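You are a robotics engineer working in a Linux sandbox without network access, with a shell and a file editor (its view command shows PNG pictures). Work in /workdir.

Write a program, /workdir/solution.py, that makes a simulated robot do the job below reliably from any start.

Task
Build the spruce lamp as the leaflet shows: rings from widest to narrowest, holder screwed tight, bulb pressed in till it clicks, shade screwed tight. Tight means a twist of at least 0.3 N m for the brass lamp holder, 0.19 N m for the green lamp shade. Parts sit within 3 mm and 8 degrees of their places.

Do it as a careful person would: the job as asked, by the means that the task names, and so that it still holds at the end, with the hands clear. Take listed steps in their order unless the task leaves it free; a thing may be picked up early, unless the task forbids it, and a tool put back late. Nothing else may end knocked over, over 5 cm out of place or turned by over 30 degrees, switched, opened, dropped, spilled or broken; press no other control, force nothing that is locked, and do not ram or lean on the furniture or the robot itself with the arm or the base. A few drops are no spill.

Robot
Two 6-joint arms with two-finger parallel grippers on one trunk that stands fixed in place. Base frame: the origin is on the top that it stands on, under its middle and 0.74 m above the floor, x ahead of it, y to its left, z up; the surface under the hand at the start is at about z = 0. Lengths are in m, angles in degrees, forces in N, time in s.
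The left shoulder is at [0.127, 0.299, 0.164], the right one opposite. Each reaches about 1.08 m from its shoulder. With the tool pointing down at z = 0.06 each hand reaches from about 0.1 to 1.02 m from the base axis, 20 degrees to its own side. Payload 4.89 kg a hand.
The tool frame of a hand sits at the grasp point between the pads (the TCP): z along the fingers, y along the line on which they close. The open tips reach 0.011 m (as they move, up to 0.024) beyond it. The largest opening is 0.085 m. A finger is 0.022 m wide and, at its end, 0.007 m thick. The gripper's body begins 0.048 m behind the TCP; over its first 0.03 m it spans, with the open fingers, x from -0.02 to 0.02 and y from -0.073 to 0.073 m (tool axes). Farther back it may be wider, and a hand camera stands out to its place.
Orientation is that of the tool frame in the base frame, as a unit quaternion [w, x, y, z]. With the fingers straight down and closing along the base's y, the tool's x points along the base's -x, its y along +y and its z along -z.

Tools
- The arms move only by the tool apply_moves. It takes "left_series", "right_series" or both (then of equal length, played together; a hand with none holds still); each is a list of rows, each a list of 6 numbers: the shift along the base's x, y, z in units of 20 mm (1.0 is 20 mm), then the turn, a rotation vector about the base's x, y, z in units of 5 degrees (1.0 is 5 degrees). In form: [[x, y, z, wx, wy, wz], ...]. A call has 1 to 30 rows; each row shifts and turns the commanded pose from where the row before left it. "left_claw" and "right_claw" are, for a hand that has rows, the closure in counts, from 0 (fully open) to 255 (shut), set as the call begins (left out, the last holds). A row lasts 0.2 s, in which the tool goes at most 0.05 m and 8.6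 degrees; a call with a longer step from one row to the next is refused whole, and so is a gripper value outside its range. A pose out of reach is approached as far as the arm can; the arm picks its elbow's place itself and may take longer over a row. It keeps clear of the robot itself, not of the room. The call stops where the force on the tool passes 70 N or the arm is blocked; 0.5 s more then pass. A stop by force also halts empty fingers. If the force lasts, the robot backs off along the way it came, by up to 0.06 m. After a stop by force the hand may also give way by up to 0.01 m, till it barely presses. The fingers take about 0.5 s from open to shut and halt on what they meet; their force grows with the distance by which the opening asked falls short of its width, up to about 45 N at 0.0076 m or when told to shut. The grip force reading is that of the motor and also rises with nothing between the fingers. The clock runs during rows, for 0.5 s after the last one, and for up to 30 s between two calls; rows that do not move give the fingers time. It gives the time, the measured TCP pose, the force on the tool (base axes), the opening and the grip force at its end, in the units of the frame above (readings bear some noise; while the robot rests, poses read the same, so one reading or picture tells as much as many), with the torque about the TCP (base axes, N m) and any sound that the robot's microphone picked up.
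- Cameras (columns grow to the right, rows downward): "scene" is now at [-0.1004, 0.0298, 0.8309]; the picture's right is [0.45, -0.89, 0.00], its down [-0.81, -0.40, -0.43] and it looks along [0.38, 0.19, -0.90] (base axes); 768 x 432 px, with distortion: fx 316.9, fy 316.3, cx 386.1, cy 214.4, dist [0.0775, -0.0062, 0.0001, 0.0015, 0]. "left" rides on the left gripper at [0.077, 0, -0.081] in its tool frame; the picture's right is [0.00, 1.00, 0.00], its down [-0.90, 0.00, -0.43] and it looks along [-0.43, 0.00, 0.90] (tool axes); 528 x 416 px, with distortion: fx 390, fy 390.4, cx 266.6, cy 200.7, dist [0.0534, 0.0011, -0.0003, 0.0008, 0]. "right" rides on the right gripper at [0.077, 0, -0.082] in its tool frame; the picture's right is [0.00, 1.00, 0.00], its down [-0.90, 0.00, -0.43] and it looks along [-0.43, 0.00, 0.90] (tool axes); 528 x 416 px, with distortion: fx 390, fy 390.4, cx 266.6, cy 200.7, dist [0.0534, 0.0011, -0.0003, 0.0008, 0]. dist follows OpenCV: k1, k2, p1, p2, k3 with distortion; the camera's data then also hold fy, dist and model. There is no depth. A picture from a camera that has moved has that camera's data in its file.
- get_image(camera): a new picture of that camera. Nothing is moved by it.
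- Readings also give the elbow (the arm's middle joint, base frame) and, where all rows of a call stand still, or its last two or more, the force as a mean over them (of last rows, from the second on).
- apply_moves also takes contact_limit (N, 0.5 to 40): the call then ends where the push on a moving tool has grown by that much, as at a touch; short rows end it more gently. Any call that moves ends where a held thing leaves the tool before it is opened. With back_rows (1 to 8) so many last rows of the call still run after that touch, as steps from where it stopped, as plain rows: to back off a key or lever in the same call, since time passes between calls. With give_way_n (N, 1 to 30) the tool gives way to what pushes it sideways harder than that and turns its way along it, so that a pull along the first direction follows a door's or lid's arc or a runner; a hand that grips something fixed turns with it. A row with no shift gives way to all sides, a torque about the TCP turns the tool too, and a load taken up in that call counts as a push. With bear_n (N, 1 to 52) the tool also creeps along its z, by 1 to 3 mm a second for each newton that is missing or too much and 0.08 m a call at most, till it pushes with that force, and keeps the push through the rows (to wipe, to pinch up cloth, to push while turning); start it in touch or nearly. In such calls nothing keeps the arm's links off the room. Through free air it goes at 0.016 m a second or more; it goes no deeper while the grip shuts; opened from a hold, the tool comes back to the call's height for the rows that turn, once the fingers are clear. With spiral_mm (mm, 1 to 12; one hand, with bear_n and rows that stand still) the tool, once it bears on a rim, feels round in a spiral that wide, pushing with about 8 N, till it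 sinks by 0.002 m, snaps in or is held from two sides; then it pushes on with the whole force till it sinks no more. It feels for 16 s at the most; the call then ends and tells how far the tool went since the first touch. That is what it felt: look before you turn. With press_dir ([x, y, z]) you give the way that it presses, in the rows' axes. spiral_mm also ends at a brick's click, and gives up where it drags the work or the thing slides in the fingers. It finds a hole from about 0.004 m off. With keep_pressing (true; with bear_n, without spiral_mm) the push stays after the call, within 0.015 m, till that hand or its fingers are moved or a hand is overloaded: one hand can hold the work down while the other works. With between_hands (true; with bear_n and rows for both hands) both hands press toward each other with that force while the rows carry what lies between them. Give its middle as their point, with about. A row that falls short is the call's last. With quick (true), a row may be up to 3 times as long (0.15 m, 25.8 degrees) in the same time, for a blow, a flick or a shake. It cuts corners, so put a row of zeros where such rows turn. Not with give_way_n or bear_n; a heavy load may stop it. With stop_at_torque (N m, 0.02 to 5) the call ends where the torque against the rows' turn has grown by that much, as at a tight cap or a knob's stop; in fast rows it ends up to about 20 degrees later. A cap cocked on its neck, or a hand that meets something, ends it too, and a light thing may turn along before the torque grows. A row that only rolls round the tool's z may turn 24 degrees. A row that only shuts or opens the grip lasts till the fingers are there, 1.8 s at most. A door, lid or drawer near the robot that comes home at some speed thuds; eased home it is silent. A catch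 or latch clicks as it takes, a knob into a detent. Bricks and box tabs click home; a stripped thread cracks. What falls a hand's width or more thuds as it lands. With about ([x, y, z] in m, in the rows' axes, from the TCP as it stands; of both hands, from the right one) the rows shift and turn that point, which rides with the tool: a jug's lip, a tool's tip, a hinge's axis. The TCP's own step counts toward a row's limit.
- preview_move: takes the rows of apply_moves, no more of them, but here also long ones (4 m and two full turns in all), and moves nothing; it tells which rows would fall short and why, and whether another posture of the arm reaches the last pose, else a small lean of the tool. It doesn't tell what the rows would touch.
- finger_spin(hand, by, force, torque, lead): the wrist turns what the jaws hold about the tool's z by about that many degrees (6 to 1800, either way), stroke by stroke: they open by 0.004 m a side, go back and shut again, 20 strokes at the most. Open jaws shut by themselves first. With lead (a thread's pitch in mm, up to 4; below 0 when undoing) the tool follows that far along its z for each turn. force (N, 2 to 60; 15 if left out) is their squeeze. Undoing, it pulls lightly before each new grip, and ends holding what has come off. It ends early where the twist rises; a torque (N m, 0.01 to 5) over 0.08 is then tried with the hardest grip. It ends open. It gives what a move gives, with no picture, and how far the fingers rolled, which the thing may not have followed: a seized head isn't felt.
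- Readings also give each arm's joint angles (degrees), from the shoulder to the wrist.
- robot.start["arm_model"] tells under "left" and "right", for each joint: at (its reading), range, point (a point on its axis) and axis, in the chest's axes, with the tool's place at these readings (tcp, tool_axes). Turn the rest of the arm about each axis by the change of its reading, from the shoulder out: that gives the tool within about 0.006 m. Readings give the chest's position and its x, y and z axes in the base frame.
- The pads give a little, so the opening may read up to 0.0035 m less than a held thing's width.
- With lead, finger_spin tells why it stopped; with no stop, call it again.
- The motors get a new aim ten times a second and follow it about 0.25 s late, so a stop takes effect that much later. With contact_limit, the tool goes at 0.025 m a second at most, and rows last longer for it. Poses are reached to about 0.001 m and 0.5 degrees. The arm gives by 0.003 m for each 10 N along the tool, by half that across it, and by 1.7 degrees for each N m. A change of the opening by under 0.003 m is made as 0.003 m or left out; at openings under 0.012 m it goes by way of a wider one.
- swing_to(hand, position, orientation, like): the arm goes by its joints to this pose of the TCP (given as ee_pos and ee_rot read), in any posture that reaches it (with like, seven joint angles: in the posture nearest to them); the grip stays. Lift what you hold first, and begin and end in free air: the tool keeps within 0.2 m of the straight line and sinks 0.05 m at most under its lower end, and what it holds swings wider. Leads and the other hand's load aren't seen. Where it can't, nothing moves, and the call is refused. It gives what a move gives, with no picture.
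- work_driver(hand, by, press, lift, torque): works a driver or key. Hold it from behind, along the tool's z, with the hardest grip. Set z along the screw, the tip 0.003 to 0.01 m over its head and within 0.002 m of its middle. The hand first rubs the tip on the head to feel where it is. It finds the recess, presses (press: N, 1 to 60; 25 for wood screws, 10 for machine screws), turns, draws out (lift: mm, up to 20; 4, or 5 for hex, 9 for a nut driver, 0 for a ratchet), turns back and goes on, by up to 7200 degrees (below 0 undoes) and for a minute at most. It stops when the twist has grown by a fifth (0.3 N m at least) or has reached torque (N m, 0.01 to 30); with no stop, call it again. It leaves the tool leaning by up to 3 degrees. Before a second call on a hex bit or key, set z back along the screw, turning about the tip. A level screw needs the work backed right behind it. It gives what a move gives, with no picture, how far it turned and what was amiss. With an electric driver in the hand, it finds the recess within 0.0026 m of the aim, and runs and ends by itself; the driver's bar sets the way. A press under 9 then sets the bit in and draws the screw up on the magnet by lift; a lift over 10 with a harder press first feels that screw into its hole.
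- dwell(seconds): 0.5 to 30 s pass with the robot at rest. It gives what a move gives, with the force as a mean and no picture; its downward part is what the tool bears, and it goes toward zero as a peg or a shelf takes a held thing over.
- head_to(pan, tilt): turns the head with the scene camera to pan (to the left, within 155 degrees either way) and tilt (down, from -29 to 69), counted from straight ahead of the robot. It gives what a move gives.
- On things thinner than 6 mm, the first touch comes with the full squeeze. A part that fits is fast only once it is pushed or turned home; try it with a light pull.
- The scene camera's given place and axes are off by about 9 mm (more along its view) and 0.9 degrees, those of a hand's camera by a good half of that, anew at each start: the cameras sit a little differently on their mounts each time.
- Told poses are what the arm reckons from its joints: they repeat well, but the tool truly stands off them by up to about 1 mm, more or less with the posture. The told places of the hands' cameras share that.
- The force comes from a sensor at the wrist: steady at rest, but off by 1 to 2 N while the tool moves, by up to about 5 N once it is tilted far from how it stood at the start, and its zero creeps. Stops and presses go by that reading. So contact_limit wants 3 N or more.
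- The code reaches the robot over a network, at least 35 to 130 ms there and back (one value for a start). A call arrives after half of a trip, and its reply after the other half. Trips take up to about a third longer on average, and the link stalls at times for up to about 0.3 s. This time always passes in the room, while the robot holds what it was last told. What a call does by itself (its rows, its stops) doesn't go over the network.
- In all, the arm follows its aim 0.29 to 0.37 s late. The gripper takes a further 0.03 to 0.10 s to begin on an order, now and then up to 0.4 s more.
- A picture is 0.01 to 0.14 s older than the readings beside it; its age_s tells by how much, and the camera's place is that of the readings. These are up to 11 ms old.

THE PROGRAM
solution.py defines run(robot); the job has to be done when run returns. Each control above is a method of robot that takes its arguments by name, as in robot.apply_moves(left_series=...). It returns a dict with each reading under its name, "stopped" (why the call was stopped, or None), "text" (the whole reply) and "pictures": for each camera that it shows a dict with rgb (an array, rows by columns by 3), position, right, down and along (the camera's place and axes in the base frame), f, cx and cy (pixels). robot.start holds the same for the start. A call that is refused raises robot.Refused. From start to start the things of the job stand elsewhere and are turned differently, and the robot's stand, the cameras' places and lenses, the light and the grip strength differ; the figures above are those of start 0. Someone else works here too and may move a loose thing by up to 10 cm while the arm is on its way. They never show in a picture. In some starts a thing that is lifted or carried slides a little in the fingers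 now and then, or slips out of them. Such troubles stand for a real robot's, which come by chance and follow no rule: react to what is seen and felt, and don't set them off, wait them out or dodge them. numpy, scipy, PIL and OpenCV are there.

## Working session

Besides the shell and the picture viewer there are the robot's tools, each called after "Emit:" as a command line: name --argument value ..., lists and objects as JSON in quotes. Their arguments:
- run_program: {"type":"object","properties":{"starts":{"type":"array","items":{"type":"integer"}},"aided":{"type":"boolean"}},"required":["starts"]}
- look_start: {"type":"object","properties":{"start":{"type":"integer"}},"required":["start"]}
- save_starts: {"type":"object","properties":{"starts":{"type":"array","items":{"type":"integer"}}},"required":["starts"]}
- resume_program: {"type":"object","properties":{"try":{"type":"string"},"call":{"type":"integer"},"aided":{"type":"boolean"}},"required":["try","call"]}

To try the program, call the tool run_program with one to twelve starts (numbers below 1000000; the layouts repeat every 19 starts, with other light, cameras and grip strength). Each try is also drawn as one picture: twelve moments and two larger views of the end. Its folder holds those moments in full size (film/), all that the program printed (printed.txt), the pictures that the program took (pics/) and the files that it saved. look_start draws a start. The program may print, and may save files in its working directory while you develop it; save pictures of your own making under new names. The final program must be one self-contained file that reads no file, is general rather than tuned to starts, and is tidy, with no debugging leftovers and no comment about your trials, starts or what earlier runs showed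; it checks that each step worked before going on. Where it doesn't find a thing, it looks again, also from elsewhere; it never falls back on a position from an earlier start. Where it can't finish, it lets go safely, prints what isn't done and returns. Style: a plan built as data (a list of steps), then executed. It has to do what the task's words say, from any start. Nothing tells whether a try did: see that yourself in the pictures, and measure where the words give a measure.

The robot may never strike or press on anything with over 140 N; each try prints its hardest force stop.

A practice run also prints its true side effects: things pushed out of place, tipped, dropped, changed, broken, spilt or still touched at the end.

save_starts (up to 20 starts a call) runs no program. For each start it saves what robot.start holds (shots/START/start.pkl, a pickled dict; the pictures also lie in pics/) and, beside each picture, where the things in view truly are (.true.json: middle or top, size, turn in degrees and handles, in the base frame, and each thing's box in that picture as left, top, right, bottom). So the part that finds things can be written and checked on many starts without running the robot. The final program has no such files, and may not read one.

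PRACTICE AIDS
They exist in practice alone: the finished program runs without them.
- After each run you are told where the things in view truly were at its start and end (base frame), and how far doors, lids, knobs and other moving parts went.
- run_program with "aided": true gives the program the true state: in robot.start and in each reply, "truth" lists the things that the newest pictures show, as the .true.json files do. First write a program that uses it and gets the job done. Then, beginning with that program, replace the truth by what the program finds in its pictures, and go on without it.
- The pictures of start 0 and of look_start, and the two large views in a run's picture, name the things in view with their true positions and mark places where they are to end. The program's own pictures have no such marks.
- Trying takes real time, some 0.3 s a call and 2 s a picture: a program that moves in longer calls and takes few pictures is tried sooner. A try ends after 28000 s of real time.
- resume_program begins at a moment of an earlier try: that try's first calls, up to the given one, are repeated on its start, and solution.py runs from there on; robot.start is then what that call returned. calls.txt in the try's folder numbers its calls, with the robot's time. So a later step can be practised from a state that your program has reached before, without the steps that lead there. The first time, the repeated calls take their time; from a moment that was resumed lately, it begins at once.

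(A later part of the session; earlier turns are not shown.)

```bash
cd /workdir && cat summ.py && python summ.py | head -300
```

```text
import json,pickle,sys,glob
for s in range(19):
    d=pickle.load(open(f'shots/{s}/start.pkl','rb'))
    print('==',s,d['left_ee_pos'],d['left_ee_rot'],d['right_ee_pos'],d['right_ee_rot'],d['head pan, tilt'],d['chest position'], d['pictures']['scene']['position'])
    seen={}
    for c in ['scene','left','right']:
        for t in json.load(open(f'shots/{s}/pics/000_{c}.true.json'))['things']:
            seen[(t['name'],tuple(t['centre']))]=t
    for k,t in sorted(seen.items(),key=lambda kv:(kv[0][0],kv[1]['size'][0])):
        print('   ',t['name'],t['centre'],t['size'],t['yaw'],t['tilt'],t['foot_top_z'],{a:b for a,b in t.items() if a not in('name','centre','size','yaw','tilt','foot_top_z','box')})
== 0 [0.4761, 0.4983, 0.3461] [0.0, 0.0, 1.0, 0.0] [0.4683, 0.0776, 0.3539] [0.0, 0.0, 1.0, 0.0] [26.6, 64.6] [-0.0, -0.0, 0.1639] [-0.1004  0.0298  0.8309]
    brass lamp holder [0.317, 0.115, 0.026] [0.04, 0.04, 0.028] -179.0 0 [0.012, 0.04] {}
    green lamp shade [0.237, 0.002, 0.042] [0.056, 0.056, 0.06] 38.0 0 [0.012, 0.072] {}
    lamp foot [0.277, 0.262, 0.078] [0.09, 0.09, 0.132] -134.0 0 [0.012, 0.144] {}
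    lamp leaflet [0.503, 0.063, 0.133] [0.42, 0.193, 0.265] -133.0 0 [0.0, 0.265] {}
    lamp work board [0.298, 0.241, 0.01] [0.6, 0.26, 0.02] -134.0 0 [0.0, 0.02] {}
    porcelain scale ring [0.43, 0.409, 0.02] [0.027, 0.027, 0.016] 55.0 0 [0.012, 0.028] {}
    porcelain scale ring [0.118, 0.233, 0.02] [0.033, 0.033, 0.016] -115.0 0 [0.012, 0.028] {}
    porcelain scale ring [0.095, 0.091, 0.02] [0.052, 0.052, 0.016] -176.0 0 [0.012, 0.028] {}
    porcelain scale ring [0.453, 0.3, 0.02] [0.059, 0.059, 0.016] 127.0 0 [0.012, 0.028] {}
    yellow push-in bulb [0.276, 0.054, 0.021] [0.018, 0.018, 0.042] -166.0 90 [0.012, 0.03] {}
== 1 [0.4076, 0.5467, 0.305] [0.0, 0.0, 1.0, 0.0] [0.6534, -0.282, 0.2719] [0.0, 0.0, 1.0, 0.0] [22.2, 58.5] [0.0003, -0.0001, 0.164] [-0.0905  0.0284  0.8384]
    brass lamp holder [0.547, 0.241, 0.014] [0.04, 0.04, 0.028] 8.0 0 [0.0, 0.028] {}
    green lamp shade [0.35, 0.076, 0.042] [0.056, 0.056, 0.06] 111.0 0 [0.012, 0.072] {}
    lamp foot [0.342, 0.29, 0.078] [0.09, 0.09, 0.132] -134.0 0 [0.012, 0.144] {}
    lamp leaflet [0.57, 0.065, 0.133] [0.42, 0.193, 0.265] -134.0 0 [0.0, 0.265] {}
    lamp work board [0.364, 0.269, 0.01] [0.6, 0.26, 0.02] -134.0 0 [0.0, 0.02] {}
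    porcelain scale ring [0.299, 0.216, 0.02] [0.027, 0.027, 0.016] -135.0 0 [0.012, 0.028] {}
    porcelain scale ring [0.462, 0.434, 0.02] [0.033, 0.033, 0.016] 48.0 0 [0.012, 0.028] {}
    porcelain scale ring [0.498, 0.343, 0.02] [0.046, 0.046, 0.016] 37.0 0 [0.012, 0.028] {}
    porcelain scale ring [0.176, 0.285, 0.016] [0.052, 0.052, 0.016] -35.0 18 [-0.001, 0.032] {}
    porcelain scale ring [0.593, 0.455, 0.02] [0.059, 0.059, 0.016] -68.0 0 [0.012, 0.028] {}
    yellow push-in bulb [0.44, 0.214, 0.021] [0.018, 0.018, 0.042] -162.0 90 [0.012, 0.03] {}
== 2 [0.426, 0.5212, 0.2849] [0.0, -0.001, 1.0, 0.0] [0.3884, 0.0219, 0.3346] [0.001, 0.0, 1.0, 0.0] [19.9, 64.7] [-0.0003, -0.0001, 0.1641] [-0.0974  0.0227  0.8307]
    brass lamp holder [0.386, 0.152, 0.02] [0.04, 0.04, 0.028] 179.0 21 [-0.003, 0.043] {}
    green lamp shade [0.287, 0.153, 0.042] [0.056, 0.056, 0.06] -143.0 0 [0.012, 0.072] {}
    lamp foot [0.248, 0.267, 0.078] [0.09, 0.09, 0.132] -137.0 0 [0.012, 0.144] {}
    lamp leaflet [0.467, 0.034, 0.133] [0.42, 0.193, 0.265] -137.0 0 [0.0, 0.265] {}
    lamp work board [0.269, 0.246, 0.01] [0.6, 0.26, 0.02] -137.0 0 [0.0, 0.02] {}
    porcelain scale ring [0.444, 0.465, 0.02] [0.027, 0.027, 0.016] 85.0 0 [0.012, 0.028] {}
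    porcelain scale ring [0.072, 0.209, 0.02] [0.033, 0.033, 0.016] -133.0 0 [0.012, 0.028] {}
    porcelain scale ring [0.437, 0.317, 0.02] [0.04, 0.04, 0.016] 53.0 0 [0.012, 0.028] {}
    porcelain scale ring [0.543, 0.302, 0.015] [0.046, 0.046, 0.016] -33.0 19 [-0.002, 0.031] {}
    porcelain scale ring [0.049, 0.127, 0.02] [0.052, 0.052, 0.016] -33.0 0 [0.012, 0.028] {}
    porcelain scale ring [0.341, 0.405, 0.02] [0.059, 0.059, 0.016] -16.0 0 [0.012, 0.028] {}
    yellow push-in bulb [0.122, 0.059, 0.021] [0.018, 0.018, 0.042] 163.0 90 [0.012, 0.03] {}
== 3 [0.4496, 0.4659, 0.257] [0.0, 0.0, 1.0, 0.0] [0.466, 0.0925, 0.259] [0.0, 0.001, 1.0, 0.0] [24.6, 59.4] [0.0001, -0.0001, 0.1639] [-0.0928  0.0308  0.8373]
    brass lamp holder [0.444, 0.172, 0.021] [0.04, 0.04, 0.028] -172.0 23 [-0.003, 0.044] {}
    green lamp shade [0.34, 0.121, 0.042] [0.056, 0.056, 0.06] -125.0 0 [0.012, 0.072] {}
    lamp foot [0.283, 0.259, 0.078] [0.09, 0.09, 0.132] -135.0 0 [0.012, 0.144] {}
    lamp leaflet [0.452, -0.019, 0.133] [0.42, 0.193, 0.265] -136.0 0 [0.0, 0.265] {}
    lamp work board [0.304, 0.238, 0.01] [0.6, 0.26, 0.02] -135.0 0 [0.0, 0.02] {}
    porcelain scale ring [0.516, 0.426, 0.02] [0.027, 0.027, 0.016] 25.0 0 [0.012, 0.028] {}
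    porcelain scale ring [0.54, 0.309, 0.02] [0.04, 0.04, 0.016] -37.0 0 [0.012, 0.028] {}
    porcelain scale ring [0.349, 0.407, 0.02] [0.046, 0.046, 0.016] 25.0 0 [0.012, 0.028] {}
    porcelain scale ring [0.439, 0.3, 0.02] [0.059, 0.059, 0.016] -160.0 0 [0.012, 0.028] {}
    yellow push-in bulb [0.381, 0.237, 0.021] [0.018, 0.018, 0.042] -162.0 90 [0.012, 0.03] {}
== 4 [0.4528, 0.669, 0.3479] [0.0, 0.0, 1.0, 0.0] [0.3874, 0.0301, 0.3218] [0.0, 0.0, 1.0, 0.0] [23.2, 62.7] [-0.0001, 0.0, 0.164] [-0.0944  0.0281  0.8293]
    brass lamp holder [0.419, 0.16, 0.026] [0.04, 0.04, 0.028] -52.0 0 [0.012, 0.04] {}
    green lamp shade [0.182, -0.043, 0.042] [0.056, 0.056, 0.06] 115.0 0 [0.012, 0.072] {}
    lamp foot [0.292, 0.226, 0.078] [0.09, 0.09, 0.132] -133.0 0 [0.012, 0.144] {}
    lamp leaflet [0.518, 0.019, 0.133] [0.42, 0.193, 0.265] -133.0 0 [0.0, 0.265] {}
    lamp work board [0.314, 0.206, 0.01] [0.6, 0.26, 0.02] -133.0 0 [0.0, 0.02] {}
    porcelain scale ring [0.481, 0.353, 0.02] [0.027, 0.027, 0.016] -5.0 0 [0.012, 0.028] {}
    porcelain scale ring [0.062, 0.117, 0.02] [0.033, 0.033, 0.016] -39.0 0 [0.012, 0.028] {}
    porcelain scale ring [0.253, 0.315, 0.02] [0.04, 0.04, 0.016] 145.0 0 [0.012, 0.028] {}
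    porcelain scale ring [0.423, 0.381, 0.02] [0.046, 0.046, 0.016] -46.0 0 [0.012, 0.028] {}
    porcelain scale ring [0.155, 0.125, 0.02] [0.052, 0.052, 0.016] -121.0 0 [0.012, 0.028] {}
    porcelain scale ring [0.564, 0.332, 0.02] [0.059, 0.059, 0.016] 90.0 0 [0.012, 0.028] {}
    water jug [0.781, 0.89, 0.173] [0.173, 0.12, 0.145] -113.0 0 [0.1, 0.245] {'handles': [[0.75, 0.816, 0.18]]}
    yellow push-in bulb [0.362, 0.012, 0.009] [0.018, 0.018, 0.042] 115.0 90 [-0.003, 0.02] {}
== 5 [0.1623, 0.8027, 0.3495] [0.0, 0.0, 1.0, 0.0] [0.4671, 0.0858, 0.3025] [0.0, 0.0, 1.0, -0.001] [25.2, 64.6] [0.0001, 0.0001, 0.164] [-0.0997  0.0284  0.8309]
    brass lamp holder [0.43, 0.265, 0.026] [0.04, 0.04, 0.028] -3.0 0 [0.012, 0.04] {}
    green lamp shade [0.142, 0.059, 0.042] [0.056, 0.056, 0.06] -47.0 0 [0.012, 0.072] {}
    lamp foot [0.274, 0.309, 0.078] [0.09, 0.09, 0.132] -129.0 0 [0.012, 0.144] {}
    lamp leaflet [0.573, 0.184, 0.133] [0.42, 0.193, 0.265] -128.0 0 [0.0, 0.265] {}
    lamp work board [0.297, 0.29, 0.01] [0.6, 0.26, 0.02] -129.0 0 [0.0, 0.02] {}
    porcelain scale ring [0.214, 0.426, 0.013] [0.027, 0.027, 0.016] 45.0 90 [-0.003, 0.03] {}
    porcelain scale ring [0.296, 0.494, 0.02] [0.033, 0.033, 0.016] 146.0 0 [0.012, 0.028] {}
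    porcelain scale ring [0.185, 0.376, 0.016] [0.04, 0.04, 0.016] -68.0 25 [-0.003, 0.034] {}
    porcelain scale ring [0.529, 0.459, 0.02] [0.046, 0.046, 0.016] -158.0 0 [0.012, 0.028] {}
    porcelain scale ring [0.024, 0.145, 0.02] [0.052, 0.052, 0.016] -99.0 0 [0.012, 0.028] {}
    porcelain scale ring [0.372, 0.379, 0.02] [0.059, 0.059, 0.016] 138.0 0 [0.012, 0.028] {}
    yellow push-in bulb [0.289, 0.1, 0.021] [0.018, 0.018, 0.042] -135.0 90 [0.012, 0.03] {}
== 6 [0.4305, 0.6291, 0.3297] [0.0, 0.0, 1.0, 0.001] [0.3886, 0.0066, 0.2586] [0.0, 0.0, 1.0, 0.0] [25.4, 65.0] [0.0, 0.0001, 0.1638] [-0.1002  0.0284  0.8304]
    brass lamp holder [0.373, 0.136, 0.023] [0.04, 0.04, 0.028] -66.0 37 [-0.003, 0.05] {}
    green lamp shade [0.31, 0.092, 0.042] [0.056, 0.056, 0.06] -123.0 0 [0.012, 0.072] {}
    lamp foot [0.268, 0.271, 0.078] [0.09, 0.09, 0.132] -133.0 0 [0.012, 0.144] {}
    lamp leaflet [0.475, 0.023, 0.133] [0.42, 0.193, 0.265] -132.0 0 [0.0, 0.265] {}
    lamp work board [0.29, 0.25, 0.01] [0.6, 0.26, 0.02] -133.0 0 [0.0, 0.02] {}
    porcelain scale ring [0.392, 0.408, 0.02] [0.027, 0.027, 0.016] 84.0 0 [0.012, 0.028] {}
    porcelain scale ring [0.398, 0.32, 0.02] [0.033, 0.033, 0.016] 32.0 0 [0.012, 0.028] {}
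    porcelain scale ring [0.545, 0.346, 0.02] [0.04, 0.04, 0.016] 30.0 0 [0.012, 0.028] {}
    porcelain scale ring [0.441, 0.479, 0.02] [0.046, 0.046, 0.016] -129.0 0 [0.012, 0.028] {}
    porcelain scale ring [0.028, 0.102, 0.02] [0.052, 0.052, 0.016] -161.0 0 [0.012, 0.028] {}
    porcelain scale ring [0.491, 0.28, 0.02] [0.059, 0.059, 0.016] 73.0 0 [0.012, 0.028] {}
    yellow push-in bulb [0.205, 0.093, 0.021] [0.018, 0.018, 0.042] 74.0 90 [0.012, 0.03] {}
== 7 [0.4218, 0.5834, 0.2634] [0.0, 0.001, 1.0, 0.0] [0.4727, 0.042, 0.2924] [0.0, 0.0, 1.0, 0.0] [24.0, 62.9] [-0.0001, -0.0, 0.1639] [-0.0968  0.0281  0.8329]
    brass lamp holder [0.373, 0.215, 0.026] [0.04, 0.04, 0.028] -9.0 0 [0.012, 0.04] {}
    green lamp shade [0.342, 0.04, 0.034] [0.056, 0.056, 0.06] -32.0 50 [-0.011, 0.08] {}
    lamp foot [0.277, 0.258, 0.078] [0.09, 0.09, 0.132] -137.0 0 [0.012, 0.144] {}
    lamp leaflet [0.494, 0.013, 0.133] [0.42, 0.193, 0.265] -138.0 0 [0.0, 0.265] {}
    lamp work board [0.298, 0.236, 0.01] [0.6, 0.26, 0.02] -137.0 0 [0.0, 0.02] {}
    porcelain scale ring [0.436, 0.376, 0.02] [0.027, 0.027, 0.016] -30.0 0 [0.012, 0.028] {}
    porcelain scale ring [0.206, 0.131, 0.02] [0.033, 0.033, 0.016] 89.0 0 [0.012, 0.028] {}
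    porcelain scale ring [0.51, 0.279, 0.02] [0.04, 0.04, 0.016] -159.0 0 [0.012, 0.028] {}
    porcelain scale ring [0.486, 0.48, 0.019] [0.046, 0.046, 0.016] 60.0 32 [-0.003, 0.041] {}
    porcelain scale ring [0.014, 0.159, 0.018] [0.052, 0.052, 0.016] -95.0 24 [-0.005, 0.04] {}
    porcelain scale ring [0.586, 0.386, 0.016] [0.059, 0.059, 0.016] -13.0 17 [-0.003, 0.036] {}
    yellow push-in bulb [0.267, 0.037, 0.021] [0.018, 0.018, 0.042] 104.0 90 [0.01, 0.032] {}
== 8 [0.5105, 0.589, 0.3471] [0.001, 0.0, 1.0, 0.0] [0.6535, -0.2819, 0.2721] [0.0, 0.0, 1.0, 0.0] [48.8, 60.8] [0.0001, -0.0002, 0.1641] [-0.1125  0.0541  0.8355]
    brass lamp holder [0.438, 0.148, 0.014] [0.04, 0.04, 0.028] -146.0 0 [0.0, 0.028] {}
    green lamp shade [0.234, 0.118, 0.042] [0.056, 0.056, 0.06] 141.0 0 [0.012, 0.072] {}
    lamp leaflet [0.533, 0.057, 0.133] [0.42, 0.193, 0.265] -140.0 0 [0.0, 0.265] {}
    porcelain scale ring [0.62, 0.325, 0.013] [0.027, 0.027, 0.016] 37.0 90 [-0.006, 0.032] {}
    porcelain scale ring [0.42, 0.339, 0.02] [0.033, 0.033, 0.016] 117.0 0 [0.012, 0.028] {}
    porcelain scale ring [0.537, 0.279, 0.02] [0.04, 0.04, 0.016] 157.0 0 [0.012, 0.028] {}
    porcelain scale ring [0.095, 0.093, 0.017] [0.052, 0.052, 0.016] -125.0 21 [-0.002, 0.036] {}
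    porcelain scale ring [0.503, 0.497, 0.02] [0.059, 0.059, 0.016] 116.0 0 [0.012, 0.028] {}
    yellow push-in bulb [0.427, 0.26, 0.021] [0.018, 0.018, 0.042] 71.0 90 [0.01, 0.032] {}
== 9 [0.3179, 0.7908, 0.2756] [0.0, 0.0, 1.0, 0.0] [0.3864, 0.0425, 0.3151] [0.001, 0.0, 1.0, 0.0] [47.0, 64.6] [-0.0001, 0.0002, 0.164] [-0.1144  0.0488  0.8309]
    brass lamp holder [0.435, 0.278, 0.026] [0.04, 0.04, 0.028] -89.0 0 [0.012, 0.04] {}
    green lamp shade [0.207, 0.091, 0.042] [0.056, 0.056, 0.06] -42.0 0 [0.012, 0.072] {}
    lamp foot [0.286, 0.264, 0.078] [0.09, 0.09, 0.132] -132.0 0 [0.012, 0.144] {}
    lamp leaflet [0.574, 0.121, 0.133] [0.42, 0.193, 0.265] -133.0 0 [0.0, 0.265] {}
    lamp work board [0.308, 0.244, 0.01] [0.6, 0.26, 0.02] -132.0 0 [0.0, 0.02] {}
    porcelain scale ring [0.455, 0.461, 0.02] [0.027, 0.027, 0.016] 102.0 0 [0.012, 0.028] {}
    porcelain scale ring [0.078, 0.066, 0.02] [0.033, 0.033, 0.016] -161.0 0 [0.012, 0.028] {}
    porcelain scale ring [0.236, 0.371, 0.016] [0.04, 0.04, 0.016] -145.0 29 [-0.002, 0.035] {}
    porcelain scale ring [0.395, 0.406, 0.02] [0.046, 0.046, 0.016] -166.0 0 [0.012, 0.028] {}
    porcelain scale ring [0.032, 0.142, 0.017] [0.052, 0.052, 0.016] 108.0 21 [-0.003, 0.037] {}
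    porcelain scale ring [0.547, 0.443, 0.018] [0.059, 0.059, 0.016] 159.0 21 [-0.003, 0.039] {}
    yellow push-in bulb [0.163, 0.004, 0.021] [0.018, 0.018, 0.042] 158.0 90 [0.01, 0.032] {}
== 10 [0.5207, 0.556, 0.2944] [0.0, 0.0, 1.0, 0.0] [0.6529, -0.2817, 0.2723] [0.0, -0.001, 1.0, 0.0] [18.4, 48.0] [-0.0002, 0.0, 0.164] [-0.0771  0.0277  0.8533]
    brass lamp holder [0.397, 0.145, 0.026] [0.04, 0.04, 0.028] -10.0 0 [0.012, 0.04] {}
    green lamp shade [0.268, 0.048, 0.042] [0.056, 0.056, 0.06] -119.0 0 [0.012, 0.072] {}
    lamp foot [0.34, 0.299, 0.078] [0.09, 0.09, 0.132] -139.0 0 [0.012, 0.144] {}
    lamp leaflet [0.536, 0.066, 0.133] [0.42, 0.193, 0.265] -140.0 0 [0.0, 0.265] {}
    lamp work board [0.36, 0.277, 0.01] [0.6, 0.26, 0.02] -139.0 0 [0.0, 0.02] {}
    porcelain scale ring [0.55, 0.497, 0.02] [0.027, 0.027, 0.016] 169.0 0 [0.012, 0.028] {}
    porcelain scale ring [0.612, 0.463, 0.015] [0.04, 0.04, 0.016] -76.0 23 [-0.003, 0.033] {}
    porcelain scale ring [0.594, 0.373, 0.02] [0.046, 0.046, 0.016] 29.0 0 [0.012, 0.028] {}
    porcelain scale ring [0.198, 0.21, 0.02] [0.052, 0.052, 0.016] 146.0 0 [0.012, 0.028] {}
    porcelain scale ring [0.329, 0.44, 0.016] [0.059, 0.059, 0.016] 21.0 17 [-0.003, 0.035] {}
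    yellow push-in bulb [0.387, 0.248, 0.021] [0.018, 0.018, 0.042] 90.0 90 [0.01, 0.032] {}
== 11 [0.5273, 0.6062, 0.2612] [0.0, 0.0, 1.0, 0.0] [0.3868, 0.0373, 0.3551] [0.0, -0.001, 1.0, 0.0] [37.5, 60.4] [-0.0001, 0.0001, 0.164] [-0.1026  0.0441  0.8359]
    brass lamp holder [0.328, 0.078, 0.014] [0.04, 0.04, 0.028] 38.0 0 [0.0, 0.028] {}
    green lamp shade [0.349, 0.18, 0.042] [0.056, 0.056, 0.06] 7.0 0 [0.012, 0.072] {}
    lamp foot [0.291, 0.324, 0.078] [0.09, 0.09, 0.132] -129.0 0 [0.012, 0.144] {}
    lamp leaflet [0.536, 0.112, 0.133] [0.42, 0.193, 0.265] -128.0 0 [0.0, 0.265] {}
    lamp work board [0.314, 0.305, 0.01] [0.6, 0.26, 0.02] -129.0 0 [0.0, 0.02] {}
    porcelain scale ring [0.143, 0.283, 0.02] [0.033, 0.033, 0.016] -100.0 0 [0.012, 0.028] {}
    porcelain scale ring [0.251, 0.227, 0.02] [0.04, 0.04, 0.016] -99.0 0 [0.012, 0.028] {}
    porcelain scale ring [0.375, 0.407, 0.02] [0.046, 0.046, 0.016] 38.0 0 [0.012, 0.028] {}
    porcelain scale ring [0.051, 0.176, 0.02] [0.052, 0.052, 0.016] 20.0 0 [0.012, 0.028] {}
    porcelain scale ring [0.516, 0.339, 0.018] [0.059, 0.059, 0.016] 121.0 21 [-0.003, 0.039] {}
    yellow push-in bulb [0.415, 0.239, 0.021] [0.018, 0.018, 0.042] 132.0 90 [0.012, 0.03] {}
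== 12 [0.4225, 0.479, 0.3166] [0.001, 0.0, 1.0, 0.002] [0.6538, -0.2814, 0.272] [0.0, -0.001, 1.0, 0.0] [19.7, 64.8] [-0.0001, 0.0001, 0.164] [-0.0976  0.0223  0.8306]
    brass lamp holder [0.462, 0.258, 0.026] [0.04, 0.04, 0.028] 100.0 0 [0.012, 0.04] {}
    green lamp shade [0.271, 0.071, 0.042] [0.056, 0.056, 0.06] -13.0 0 [0.012, 0.072] {}
    lamp foot [0.297, 0.263, 0.078] [0.09, 0.09, 0.132] -136.0 0 [0.012, 0.144] {}
    lamp leaflet [0.518, 0.032, 0.133] [0.42, 0.193, 0.265] -136.0 0 [0.0, 0.265] {}
    lamp work board [0.318, 0.242, 0.01] [0.6, 0.26, 0.02] -136.0 0 [0.0, 0.02] {}
    porcelain scale ring [0.346, 0.465, 0.014] [0.027, 0.027, 0.016] 86.0 34 [-0.003, 0.031] {}
    porcelain scale ring [0.378, 0.331, 0.02] [0.033, 0.033, 0.016] 169.0 0 [0.012, 0.028] {}
    porcelain scale ring [0.162, 0.27, 0.02] [0.04, 0.04, 0.016] -106.0 0 [0.012, 0.028] {}
    porcelain scale ring [0.541, 0.284, 0.02] [0.046, 0.046, 0.016] 126.0 0 [0.012, 0.028] {}
    porcelain scale ring [0.022, 0.107, 0.018] [0.052, 0.052, 0.016] -142.0 23 [-0.001, 0.036] {}
    porcelain scale ring [0.525, 0.446, 0.02] [0.059, 0.059, 0.016] 108.0 0 [0.012, 0.028] {}
    yellow push-in bulb [0.426, 0.125, 0.009] [0.018, 0.018, 0.042] -125.0 90 [0.0, 0.018] {}
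== 13 [0.4164, 0.5571, 0.2794] [0.0, 0.0, 1.0, 0.0] [0.4746, 0.0054, 0.2934] [0.0, 0.0, 1.0, 0.0] [18.6, 60.3] [0.0001, 0.0001, 0.1641] [-0.0911  0.0232  0.8362]
    brass lamp holder [0.383, 0.099, 0.026] [0.04, 0.04, 0.028] -107.0 0 [0.012, 0.04] {}
    green lamp shade [0.241, 0.04, 0.042] [0.056, 0.056, 0.06] -135.0 0 [0.012, 0.072] {}
    lamp foot [0.332, 0.235, 0.078] [0.09, 0.09, 0.132] -141.0 0 [0.012, 0.144] {}
    lamp leaflet [0.529, 0.008, 0.133] [0.42, 0.193, 0.265] -146.0 0 [0.0, 0.265] {}
    lamp work board [0.351, 0.212, 0.01] [0.6, 0.26, 0.02] -141.0 0 [0.0, 0.02] {}
    porcelain scale ring [0.529, 0.275, 0.02] [0.027, 0.027, 0.016] 121.0 0 [0.012, 0.028] {}
    porcelain scale ring [0.295, 0.143, 0.02] [0.033, 0.033, 0.016] -14.0 0 [0.012, 0.028] {}
    porcelain scale ring [0.543, 0.402, 0.02] [0.04, 0.04, 0.016] -136.0 0 [0.012, 0.028] {}
    porcelain scale ring [0.276, 0.33, 0.017] [0.046, 0.046, 0.016] 52.0 25 [-0.003, 0.036] {}
    porcelain scale ring [0.198, 0.143, 0.02] [0.052, 0.052, 0.016] -65.0 0 [0.012, 0.028] {}
    porcelain scale ring [0.384, 0.336, 0.02] [0.059, 0.059, 0.016] -57.0 0 [0.012, 0.028] {}
    yellow push-in bulb [0.429, 0.166, 0.021] [0.018, 0.018, 0.042] 93.0 90 [0.01, 0.032] {}
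== 14 [0.3814, 0.5717, 0.2765] [0.0, 0.001, 1.0, 0.0] [0.6535, -0.282, 0.2756] [0.0, 0.0, 1.0, 0.0] [55.8, 54.4] [-0.0001, 0.0, 0.164] [-0.115   0.0662  0.8439]
    brass lamp holder [0.534, 0.272, 0.026] [0.04, 0.04, 0.028] 83.0 0 [0.012, 0.04] {}
    green lamp shade [0.349, 0.152, 0.042] [0.056, 0.056, 0.06] 11.0 0 [0.012, 0.072] {}
    lamp foot [0.348, 0.306, 0.078] [0.09, 0.09, 0.132] -139.0 0 [0.012, 0.144] {}
    lamp leaflet [0.501, 0.004, 0.133] [0.42, 0.193, 0.265] -140.0 0 [0.0, 0.265] {}
    lamp work board [0.368, 0.283, 0.01] [0.6, 0.26, 0.02] -139.0 0 [0.0, 0.02] {}
    porcelain scale ring [0.629, 0.408, 0.02] [0.027, 0.027, 0.016] 55.0 0 [0.012, 0.028] {}
    porcelain scale ring [0.449, 0.397, 0.02] [0.033, 0.033, 0.016] -86.0 0 [0.012, 0.028] {}
    porcelain scale ring [0.587, 0.324, 0.02] [0.04, 0.04, 0.016] -136.0 0 [0.012, 0.028] {}
    porcelain scale ring [0.586, 0.483, 0.02] [0.046, 0.046, 0.016] -132.0 0 [0.012, 0.028] {}
    porcelain scale ring [0.152, 0.235, 0.02] [0.052, 0.052, 0.016] -34.0 0 [0.012, 0.028] {}
    porcelain scale ring [0.364, 0.44, 0.02] [0.059, 0.059, 0.016] -105.0 0 [0.012, 0.028] {}
    yellow push-in bulb [0.466, 0.176, 0.009] [0.018, 0.018, 0.042] 149.0 90 [-0.004, 0.021] {}
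== 15 [0.4312, 0.6354, 0.3096] [0.001, 0.0, 1.0, 0.001] [0.474, 0.0255, 0.311] [0.0, 0.0, 1.0, 0.0] [7.9, 64.3] [0.0001, 0.0, 0.1639] [-0.0935  0.0092  0.8312]
    brass lamp holder [0.407, 0.169, 0.026] [0.04, 0.04, 0.028] 108.0 0 [0.012, 0.04] {}
    green lamp shade [0.294, -0.057, 0.031] [0.056, 0.056, 0.06] 91.0 71 [-0.011, 0.073] {}
    lamp foot [0.307, 0.218, 0.078] [0.09, 0.09, 0.132] -141.0 0 [0.012, 0.144] {}
    lamp leaflet [0.502, -0.048, 0.133] [0.42, 0.193, 0.265] -140.0 0 [0.0, 0.265] {}
    lamp work board [0.326, 0.194, 0.01] [0.6, 0.26, 0.02] -141.0 0 [0.0, 0.02] {}
    porcelain scale ring [0.526, 0.175, 0.014] [0.027, 0.027, 0.016] 63.0 34 [-0.003, 0.031] {}
    porcelain scale ring [0.246, 0.284, 0.02] [0.033, 0.033, 0.016] 11.0 0 [0.012, 0.028] {}
    porcelain scale ring [0.326, 0.381, 0.015] [0.04, 0.04, 0.016] -148.0 22 [-0.001, 0.031] {}
    porcelain scale ring [0.178, 0.234, 0.02] [0.046, 0.046, 0.016] 54.0 0 [0.012, 0.028] {}
    porcelain scale ring [0.066, 0.109, 0.02] [0.052, 0.052, 0.016] -51.0 0 [0.012, 0.028] {}
    porcelain scale ring [0.605, 0.241, 0.017] [0.059, 0.059, 0.016] -151.0 19 [-0.002, 0.036] {}
    yellow push-in bulb [0.296, 0.062, 0.021] [0.018, 0.018, 0.042] 76.0 90 [0.011, 0.032] {}
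== 16 [0.4819, 0.5422, 0.3606] [0.0, -0.001, 1.0, 0.0] [0.4668, 0.0853, 0.3306] [0.0, 0.0, 1.0, 0.0] [32.8, 63.7] [-0.0, -0.0001, 0.1639] [-0.1029  0.0368  0.8319]
    brass lamp holder [0.261, -0.034, 0.02] [0.04, 0.04, 0.028] 113.0 19 [-0.002, 0.041] {}
    green lamp shade [0.386, 0.134, 0.042] [0.056, 0.056, 0.06] -12.0 0 [0.012, 0.072] {}
    lamp foot [0.294, 0.237, 0.078] [0.09, 0.09, 0.132] -138.0 0 [0.012, 0.144] {}
    lamp leaflet [0.567, 0.051, 0.133] [0.42, 0.193, 0.265] -141.0 0 [0.0, 0.265] {}
    lamp work board [0.313, 0.215, 0.01] [0.6, 0.26, 0.02] -138.0 0 [0.0, 0.02] {}
    porcelain scale ring [0.441, 0.431, 0.02] [0.027, 0.027, 0.016] -103.0 0 [0.012, 0.028] {}
    porcelain scale ring [0.08, 0.193, 0.016] [0.033, 0.033, 0.016] -108.0 33 [-0.004, 0.035] {}
    porcelain scale ring [0.16, 0.247, 0.02] [0.04, 0.04, 0.016] 39.0 0 [0.012, 0.028] {}
    porcelain scale ring [0.518, 0.227, 0.02] [0.046, 0.046, 0.016] 34.0 0 [0.012, 0.028] {}
    porcelain scale ring [0.018, 0.148, 0.015] [0.052, 0.052, 0.016] -144.0 17 [-0.001, 0.031] {}
    porcelain scale ring [0.547, 0.41, 0.019] [0.059, 0.059, 0.016] 126.0 22 [-0.001, 0.038] {}
    yellow push-in bulb [0.282, 0.141, 0.021] [0.018, 0.018, 0.042] 76.0 90 [0.012, 0.03] {}
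== 17 [0.4839, 0.6463, 0.2847] [0.0, -0.001, 1.0, -0.001] [0.6531, -0.2822, 0.2724] [0.0, 0.0, 1.0, 0.0] [5.6, 66.1] [0.0002, -0.0002, 0.1641] [-0.0958  0.0063  0.8292]
    brass lamp holder [0.29, -0.01, 0.02] [0.04, 0.04, 0.028] 8.0 22 [-0.003, 0.044] {}
    green lamp shade [0.249, 0.1, 0.042] [0.056, 0.056, 0.06] -164.0 0 [0.012, 0.072] {}
    lamp leaflet [0.548, 0.002, 0.133] [0.42, 0.193, 0.265] -140.0 0 [0.0, 0.265] {}
    porcelain scale ring [0.538, 0.47, 0.02] [0.027, 0.027, 0.016] 95.0 0 [0.012, 0.028] {}
    porcelain scale ring [0.161, 0.254, 0.016] [0.033, 0.033, 0.016] -104.0 33 [-0.004, 0.035] {}
    porcelain scale ring [0.562, 0.322, 0.02] [0.04, 0.04, 0.016] -43.0 0 [0.012, 0.028] {}
    porcelain scale ring [0.361, 0.393, 0.02] [0.046, 0.046, 0.016] -69.0 0 [0.012, 0.028] {}
    porcelain scale ring [0.117, 0.133, 0.02] [0.052, 0.052, 0.016] 44.0 0 [0.012, 0.028] {}
    porcelain scale ring [0.584, 0.231, 0.016] [0.059, 0.059, 0.016] 151.0 17 [-0.003, 0.034] {}
    yellow push-in bulb [0.357, 0.09, 0.021] [0.018, 0.018, 0.042] 175.0 90 [0.012, 0.03] {}
== 18 [0.4333, 0.5978, 0.3649] [0.0, 0.0, 1.0, 0.0] [0.6541, -0.282, 0.2714] [0.0, 0.001, 1.0, 0.002] [10.9, 64.4] [0.0001, 0.0, 0.1639] [-0.0943  0.0126  0.8311]
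    brass lamp holder [0.452, 0.161, 0.026] [0.04, 0.04, 0.028] -112.0 0 [0.012, 0.04] {}
    green lamp shade [0.364, 0.013, 0.034] [0.056, 0.056, 0.06] 43.0 52 [-0.012, 0.079] {}
    lamp leaflet [0.553, 0.014, 0.133] [0.42, 0.193, 0.265] -139.0 0 [0.0, 0.265] {}
    porcelain scale ring [0.508, 0.327, 0.02] [0.027, 0.027, 0.016] 9.0 0 [0.012, 0.028] {}
    porcelain scale ring [0.396, 0.303, 0.02] [0.033, 0.033, 0.016] 72.0 0 [0.012, 0.028] {}
    porcelain scale ring [0.38, 0.389, 0.02] [0.04, 0.04, 0.016] 80.0 0 [0.012, 0.028] {}
    porcelain scale ring [0.626, 0.369, 0.02] [0.046, 0.046, 0.016] -117.0 0 [0.012, 0.028] {}
    porcelain scale ring [0.054, 0.156, 0.018] [0.052, 0.052, 0.016] -64.0 25 [-0.003, 0.039] {}
    porcelain scale ring [0.542, 0.221, 0.017] [0.059, 0.059, 0.016] -5.0 19 [-0.004, 0.038] {}
    yellow push-in bulb [0.333, 0.1, 0.021] [0.018, 0.018, 0.042] 116.0 90 [0.012, 0.03] {}
```

```bash
cd /workdir && ls runs/002_start0 runs/002_start0/pics | head -80; cat dev/e7.py dev/e8.py; cat mont.py; python - <<'E'
import pickle
d=pickle.load(open('shots/0/start.pkl','rb'))
print(d.keys())
print({k:v for k,v in d['pictures']['scene'].items() if k!='rgb'})
print(d['text'])
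E
```

```text
runs/002_start0:
a0.pkl
a0.png
a1.pkl
a1.png
bulb.pkl
bulb.png
calls.txt
cup.pkl
cup.png
film
film.png
foot.pkl
foot.png
holder.pkl
holder.png
l0.pkl
l0.png
l1.pkl
l1.png
l2.pkl
l2.png
l3.pkl
l3.png
l4.pkl
l4.png
pics
printed.txt
ring.pkl
ring.png
s0.pkl
s0.png
s1.pkl
s1.png
shade.pkl
shade.png
solution.py

runs/002_start0/pics:
000_left.json
000_left.png
000_right.json
000_right.png
000_scene.json
000_scene.png
002_scene.json
002_scene.png
004_left.json
004_left.png
008_left.json
008_left.png
010_left.json
010_left.png
012_left.json
012_left.png
014_left.json
014_left.png
016_left.json
016_left.png
018_left.json
018_left.png
024_left.json
024_left.png
029_left.json
029_left.png
034_left.json
034_left.png
038_left.json
038_left.png
043_left.json
043_left.png
048_left.json
048_left.png
050_scene.json
050_scene.png
import time
def roll(b,h,deg,per,**k):
    n=int(np.ceil(abs(deg)/per)); z=b.pose(h)[1][:,2]
    return b.call('apply_moves',**{h+'_series':[[0,0,0,0,0,-deg/n/5]]*n},**k)
def screw(b,h,name,w,top):
    total=0
    for k in range(7):
        q=joints(b,h)[5]
        r=roll(b,h,q+165,18,bear_n=3,stop_at_torque=0.12); total+=q-joints(b,h)[5]; print(total,brief(r))
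        truth(b,name)
        if r['stopped']: break
        b.grip(h,claw(w+0.012),1); print(brief(b.last))
        roll(b,h,-330,22); b.grip(h,255,1); print(brief(b.last))
    for k in range(20):
        r=roll(b,h,2,2); print(joints(b,h)[5],r['left_ft_torque'],r['left_force'],[l for l in r['text'].split('\n') if ':' not in l or 'sound' in l])
        if r['left_ft_torque'][2]>top: break
    truth(b,name)
    b.grip(h,claw(w+0.015),2); print(brief(b.last))
    truth(b,name)
def run(robot):
    b=Bot(robot); h='left'; F=np.array([0.348,0.306,0.144])
    b.last=robot.apply_moves(left_series=[[0]*6])
    b.move('right',[0.30,0.08,0.25])
    p,R=b.pose(h)
    r=b.move(h,p-[0,0,0.02],R,step=0.002,contact_limit=4); print(brief(r))
    screw(b,h,'holder',0.04,0.5)
    b.move(h,b.pose(h)[0]+[0,0,0.06])
    jmove(b,h,F+[0,0,0.07],down(-20)); b.pic(h,'holder_on')
    c=np.array([0.466,0.176,0]); R=down(59-90)
    jmove(b,h,c+[0,0,0.2],R); b.grip(h,claw(0.06),1)
    b.move(h,c+[0,0,0.07],R); b.pic(h,'b_pre')
    b.move(h,c+[0,0,0.004+tip(0.042)],R,step=0.01,contact_limit=6); b.grip(h,claw(0.037),1); b.pic(h,'b_grip')
    b.move(h,c+[0,0,0.1],R)
    c=np.array([0.47,0.35,0.012]); R=down(-60-90+180)
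    b.move(h,c+[0,0,0.1],R)
    b.move(h,c+[0,0,0.004+tip(0.042)],R,step=0.01,contact_limit=4); b.grip(h,claw(0.06),1); b.pic(h,'b_rel')
    b.move(h,c+[0,0,0.06],R); b.pic(h,'b_rel2'); truth(b,'bulb')
import time
def roll(b,h,deg,per,**k):
    n=int(np.ceil(abs(deg)/per)); z=b.pose(h)[1][:,2]
    return b.call('apply_moves',**{h+'_series':[[0,0,0,0,0,-deg/n/5]]*n},**k)
def screw(b,h,name,w,top):
    total=0
    for k in range(7):
        q=joints(b,h)[5]
        r=roll(b,h,q+165,18,bear_n=3,stop_at_torque=0.12); total+=q-joints(b,h)[5]; print(total,brief(r))
        truth(b,name)
        if r['stopped']: break
        b.grip(h,claw(w+0.012),1); print(brief(b.last))
        roll(b,h,-330,22); b.grip(h,255,1); print(brief(b.last))
    for k in range(20):
        r=roll(b,h,2,2); print(joints(b,h)[5],r['left_ft_torque'],r['left_force'],[l for l in r['text'].split('\n') if ':' not in l or 'sound' in l])
        if r['left_ft_torque'][2]>top: break
    truth(b,name)
    b.grip(h,claw(w+0.015),2); print(brief(b.last))
    truth(b,name)

def run(robot):
    b=Bot(robot); h='left'; F=np.array([0.348,0.306,0.158])
    b.last=robot.apply_moves(left_series=[[0]*6])
    c=np.array([0.464,0.173,0]); R=down(-121); a=np.array([np.cos(np.radians(59)),np.sin(np.radians(59)),0]); o=np.cross(a,Z)
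    c=c+0.003*a
    b.move(h,b.pose(h)[0]+[0,0,0.12])
    jmove(b,h,c+[0,0,0.2],R); b.grip(h,claw(0.034),1)
    b.move(h,c+[0,0,0.07],R); b.pic(h,'b_pre')
    b.move(h,c+0.003*o+[0,0,0.014+tip(0.034)],R,step=0.01,contact_limit=6)
    b.move(h,c+0.013*o+[0,0,0.014+tip(0.034)],R,step=0.004); b.pic(h,'b_sweep')
    b.move(h,c+0.013*o+[0,0,0.002+tip(0.018)],R,step=0.005,contact_limit=6)
    b.grip(h,255,1); b.pic(h,'b_grip')
    b.move(h,c+[0,0,0.25],R); truth(b,'bulb')
    R=down(35)@rot([0,1,0],90); plug=np.array([-0.024,0,tip(0.018)-0.007])
    jmove(b,h,F+[0,0,0.08]-R@plug,R); b.pic(h,'b_over'); t=truth(b,'bulb')
    d=F-t[0][1]; d[2]=0; print('corr',d)
    b.move(h,b.pose(h)[0]+d+[0,0,-0.075],R); b.pic(h,'b_near'); b.pic('right','b_side'); truth(b,'bulb')
    r=b.move(h,b.pose(h)[0]+[0,0,-0.016],R,step=0.002,contact_limit=4); print(brief(r)); truth(b,'bulb'); b.pic(h,'b_touch')
    for k in range(12):
        r=b.call('apply_moves',left_series=[[0,0,-0.05,0,0,0]]); print(brief(r))
        if 'click' in r['text'] or r['left_force'][2]>45: print(r['text'],r.keys()); break
    truth(b,'bulb'); b.pic(h,'b_in'); b.pic('right','b_side2')
    b.grip(h,claw(0.04),1)
    b.move(h,b.pose(h)[0]+[0,0,0.06],R); truth(b,'bulb')
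    R=down(-20)
    jmove(b,h,F+[0,0,0.08],R); b.pic(h,'b_done')
    b.move('right',[0.30,-0.1,0.3])
    c=np.array([0.349,0.152,0]); R=down(40)
    jmove(b,h,c+[0,0,0.24],R); b.grip(h,0,1)
    b.move(h,c+[0,0,0.11],R); b.pic(h,'s_pre')
    b.move(h,c+[0,0,0.062],R,step=0.01,contact_limit=6); b.grip(h,claw(0.051),1); b.pic(h,'s_grip')
    b.move(h,c+[0,0,0.27],R); R=down(-20)
    jmove(b,h,F*[1,1,0]+[0,0,0.27],R); b.pic(h,'s_over'); t=truth(b,'shade')
    b.move(h,F+[0,0,0.056],R); b.pic(h,'s_near')
    b.move('right',[0.30,0.08,0.25]); b.pic('right','s_side')
    r=b.move(h,F+[0,0,0.03],R,step=0.002,contact_limit=4); print(brief(r)); truth(b,'shade')
    screw(b,h,'shade',0.056,0.33)
    b.move(h,b.pose(h)[0]+[0,0,0.08]); b.pic(h,'s_done'); b.pic('right','s_side2')
import sys
from PIL import Image, ImageDraw
out=sys.argv[1]; cols=int(sys.argv[2]); sc=float(sys.argv[3]); fs=sys.argv[4:]
ims=[]
for f in fs:
    crop=None
    if ':' in f: f,c=f.split(':'); crop=tuple(map(int,c.split(',')))
    im=Image.open(f).convert('RGB')
    if crop: im=im.crop(crop)
    im=im.resize((int(im.width*sc),int(im.height*sc)),Image.LANCZOS)
    ImageDraw.Draw(im).text((3,3),f.split('/')[-1][:-4],fill=(255,255,0))
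    ims.append(im)
w=max(i.width for i in ims); h=max(i.height for i in ims)
W=Image.new('RGB',(w*cols,h*((len(ims)+cols-1)//cols)))
for i,im in enumerate(ims): W.paste(im,((i%cols)*w,(i//cols)*h))
W.save(out)
dict_keys(['stopped', 'text', 'clock', 'left_ee_pos', 'left_ee_rot', 'left_force', 'left_ft_torque', 'left_gripper_width', 'left_grasp_force', 'left_joint angles', 'left_elbow', 'right_ee_pos', 'right_ee_rot', 'right_force', 'right_ft_torque', 'right_gripper_width', 'right_grasp_force', 'right_joint angles', 'right_elbow', 'chest position', 'chest axes', 'head pan, tilt', 'pictures', 'arm_model'])
{'position': array([-0.1004,  0.0298,  0.8309]), 'right': array([ 0.4475, -0.8943,  0.    ]), 'down': array([-0.8077, -0.4042, -0.4293]), 'along': array([ 0.3839,  0.1921, -0.9032]), 'f': 316.9, 'cx': 386.1, 'cy': 214.4, 'fy': 316.3, 'dist': array([ 0.0775, -0.0062,  0.0001,  0.0015,  0.    ]), 'model': 'radial', 'age_s': 0.036}
clock: 0.0
left_ee_pos: [0.4761, 0.4983, 0.3461]
left_ee_rot: [0.0, 0.0, 1.0, 0.0]
left_force: [0.0, 0.0, 0.0]
left_ft_torque: [0.0, 0.0, 0.0]
left_gripper_width: 0.0851
left_grasp_force: 0.0
left_joint angles: [-29.1, -12.3, 0.0, 101.0, 88.7, 90.0, -29.1]
left_elbow: [-0.016, 0.3699, 0.5792]
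right_ee_pos: [0.4683, 0.0776, 0.3539]
right_ee_rot: [0.0, 0.0, 1.0, 0.0]
right_force: [0.0, 0.0, 0.0]
right_ft_torque: [0.0, 0.0, 0.0]
right_gripper_width: 0.0851
right_grasp_force: 0.1
right_joint angles: [38.6, 19.1, 0.0, 66.5, 85.7, 90.0, 38.6]
right_elbow: [0.164, -0.3281, 0.5658]
chest position: [-0.0, -0.0, 0.1639]
chest axes: [[1.0, 0.0, 0.0], [0.0, 1.0, 0.0], [0.0, 0.0, 1.0]]
head pan, tilt: [26.6, 64.6]
```

View /workdir/m_0.png

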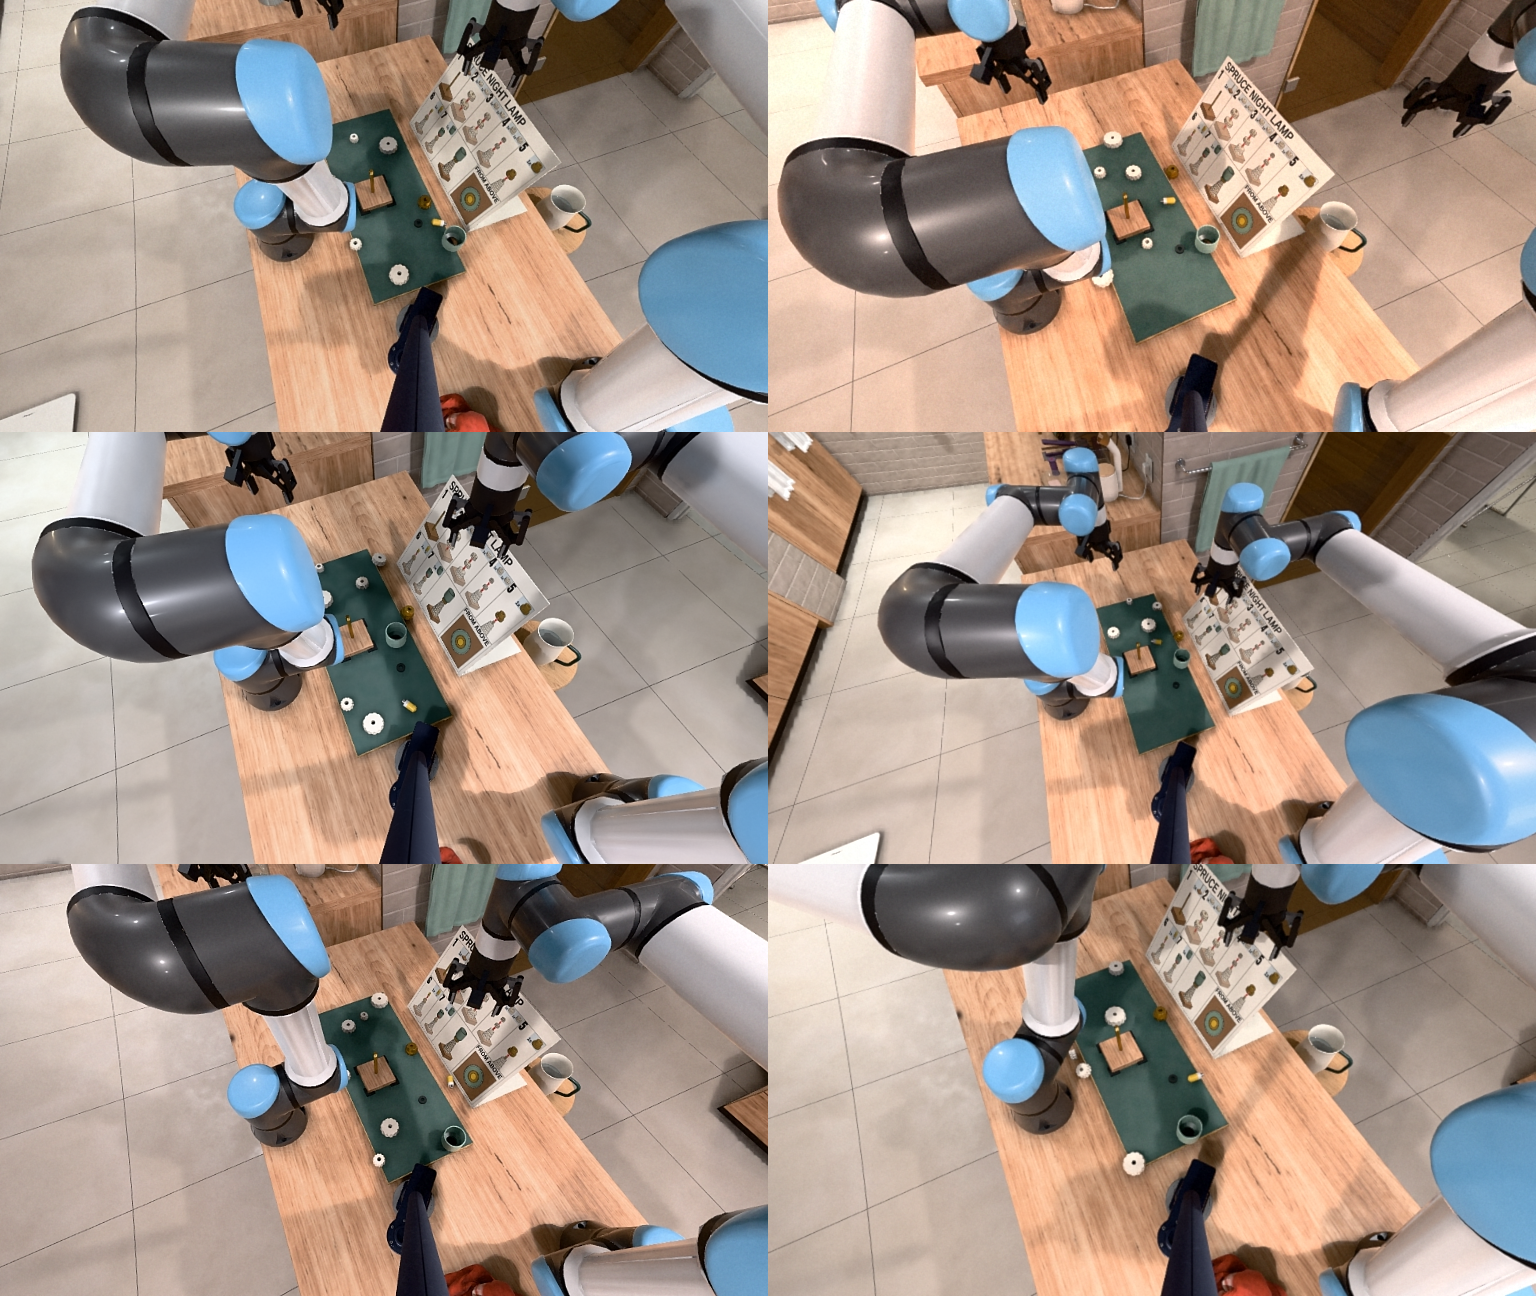

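```bash
cd /workdir && python mont.py m.png 3 1 runs/002_start0/{foot,holder,bulb,shade,cup,ring}.png && ls runs/004_start14/*.png | head -70 | tr '\n' ' '
```

```text
runs/004_start14/claw0.png runs/004_start14/claw120.png runs/004_start14/claw160.png runs/004_start14/claw200.png runs/004_start14/claw255.png runs/004_start14/claw40.png runs/004_start14/claw80.png runs/004_start14/film.png runs/004_start14/r0_at.png runs/004_start14/r0_done.png runs/004_start14/r0_grip.png runs/004_start14/r0_in.png runs/004_start14/r0_near.png runs/004_start14/r0_over.png runs/004_start14/r0_pre.png runs/004_start14/r0_rel.png runs/004_start14/r1_at.png runs/004_start14/r1_done.png runs/004_start14/r1_grip.png runs/004_start14/r1_in.png runs/004_start14/r1_near.png runs/004_start14/r1_over.png runs/004_start14/r1_pre.png runs/004_start14/r1_rel.png runs/004_start14/r2_at.png runs/004_start14/r2_done.png runs/004_start14/r2_grip.png runs/004_start14/r2_in.png runs/004_start14/r2_near.png runs/004_start14/r2_over.png runs/004_start14/r2_pre.png runs/004_start14/r2_rel.png runs/004_start14/r3_at.png runs/004_start14/r3_done.png runs/004_start14/r3_grip.png runs/004_start14/r3_in.png runs/004_start14/r3_near.png runs/004_start14/r3_over.png runs/004_start14/r3_pre.png runs/004_start14/r3_rel.png runs/004_start14/r4_at.png runs/004_start14/r4_done.png runs/004_start14/r4_grip.png runs/004_start14/r4_in.png runs/004_start14/r4_near.png runs/004_start14/r4_over.png runs/004_start14/r4_pre.png runs/004_start14/r4_rel.png runs/004_start14/r5_at.png runs/004_start14/r5_done.png runs/004_start14/r5_grip.png runs/004_start14/r5_in.png runs/004_start14/r5_near.png runs/004_start14/r5_over.png runs/004_start14/r5_pre.png runs/004_start14/r5_rel.png 
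```

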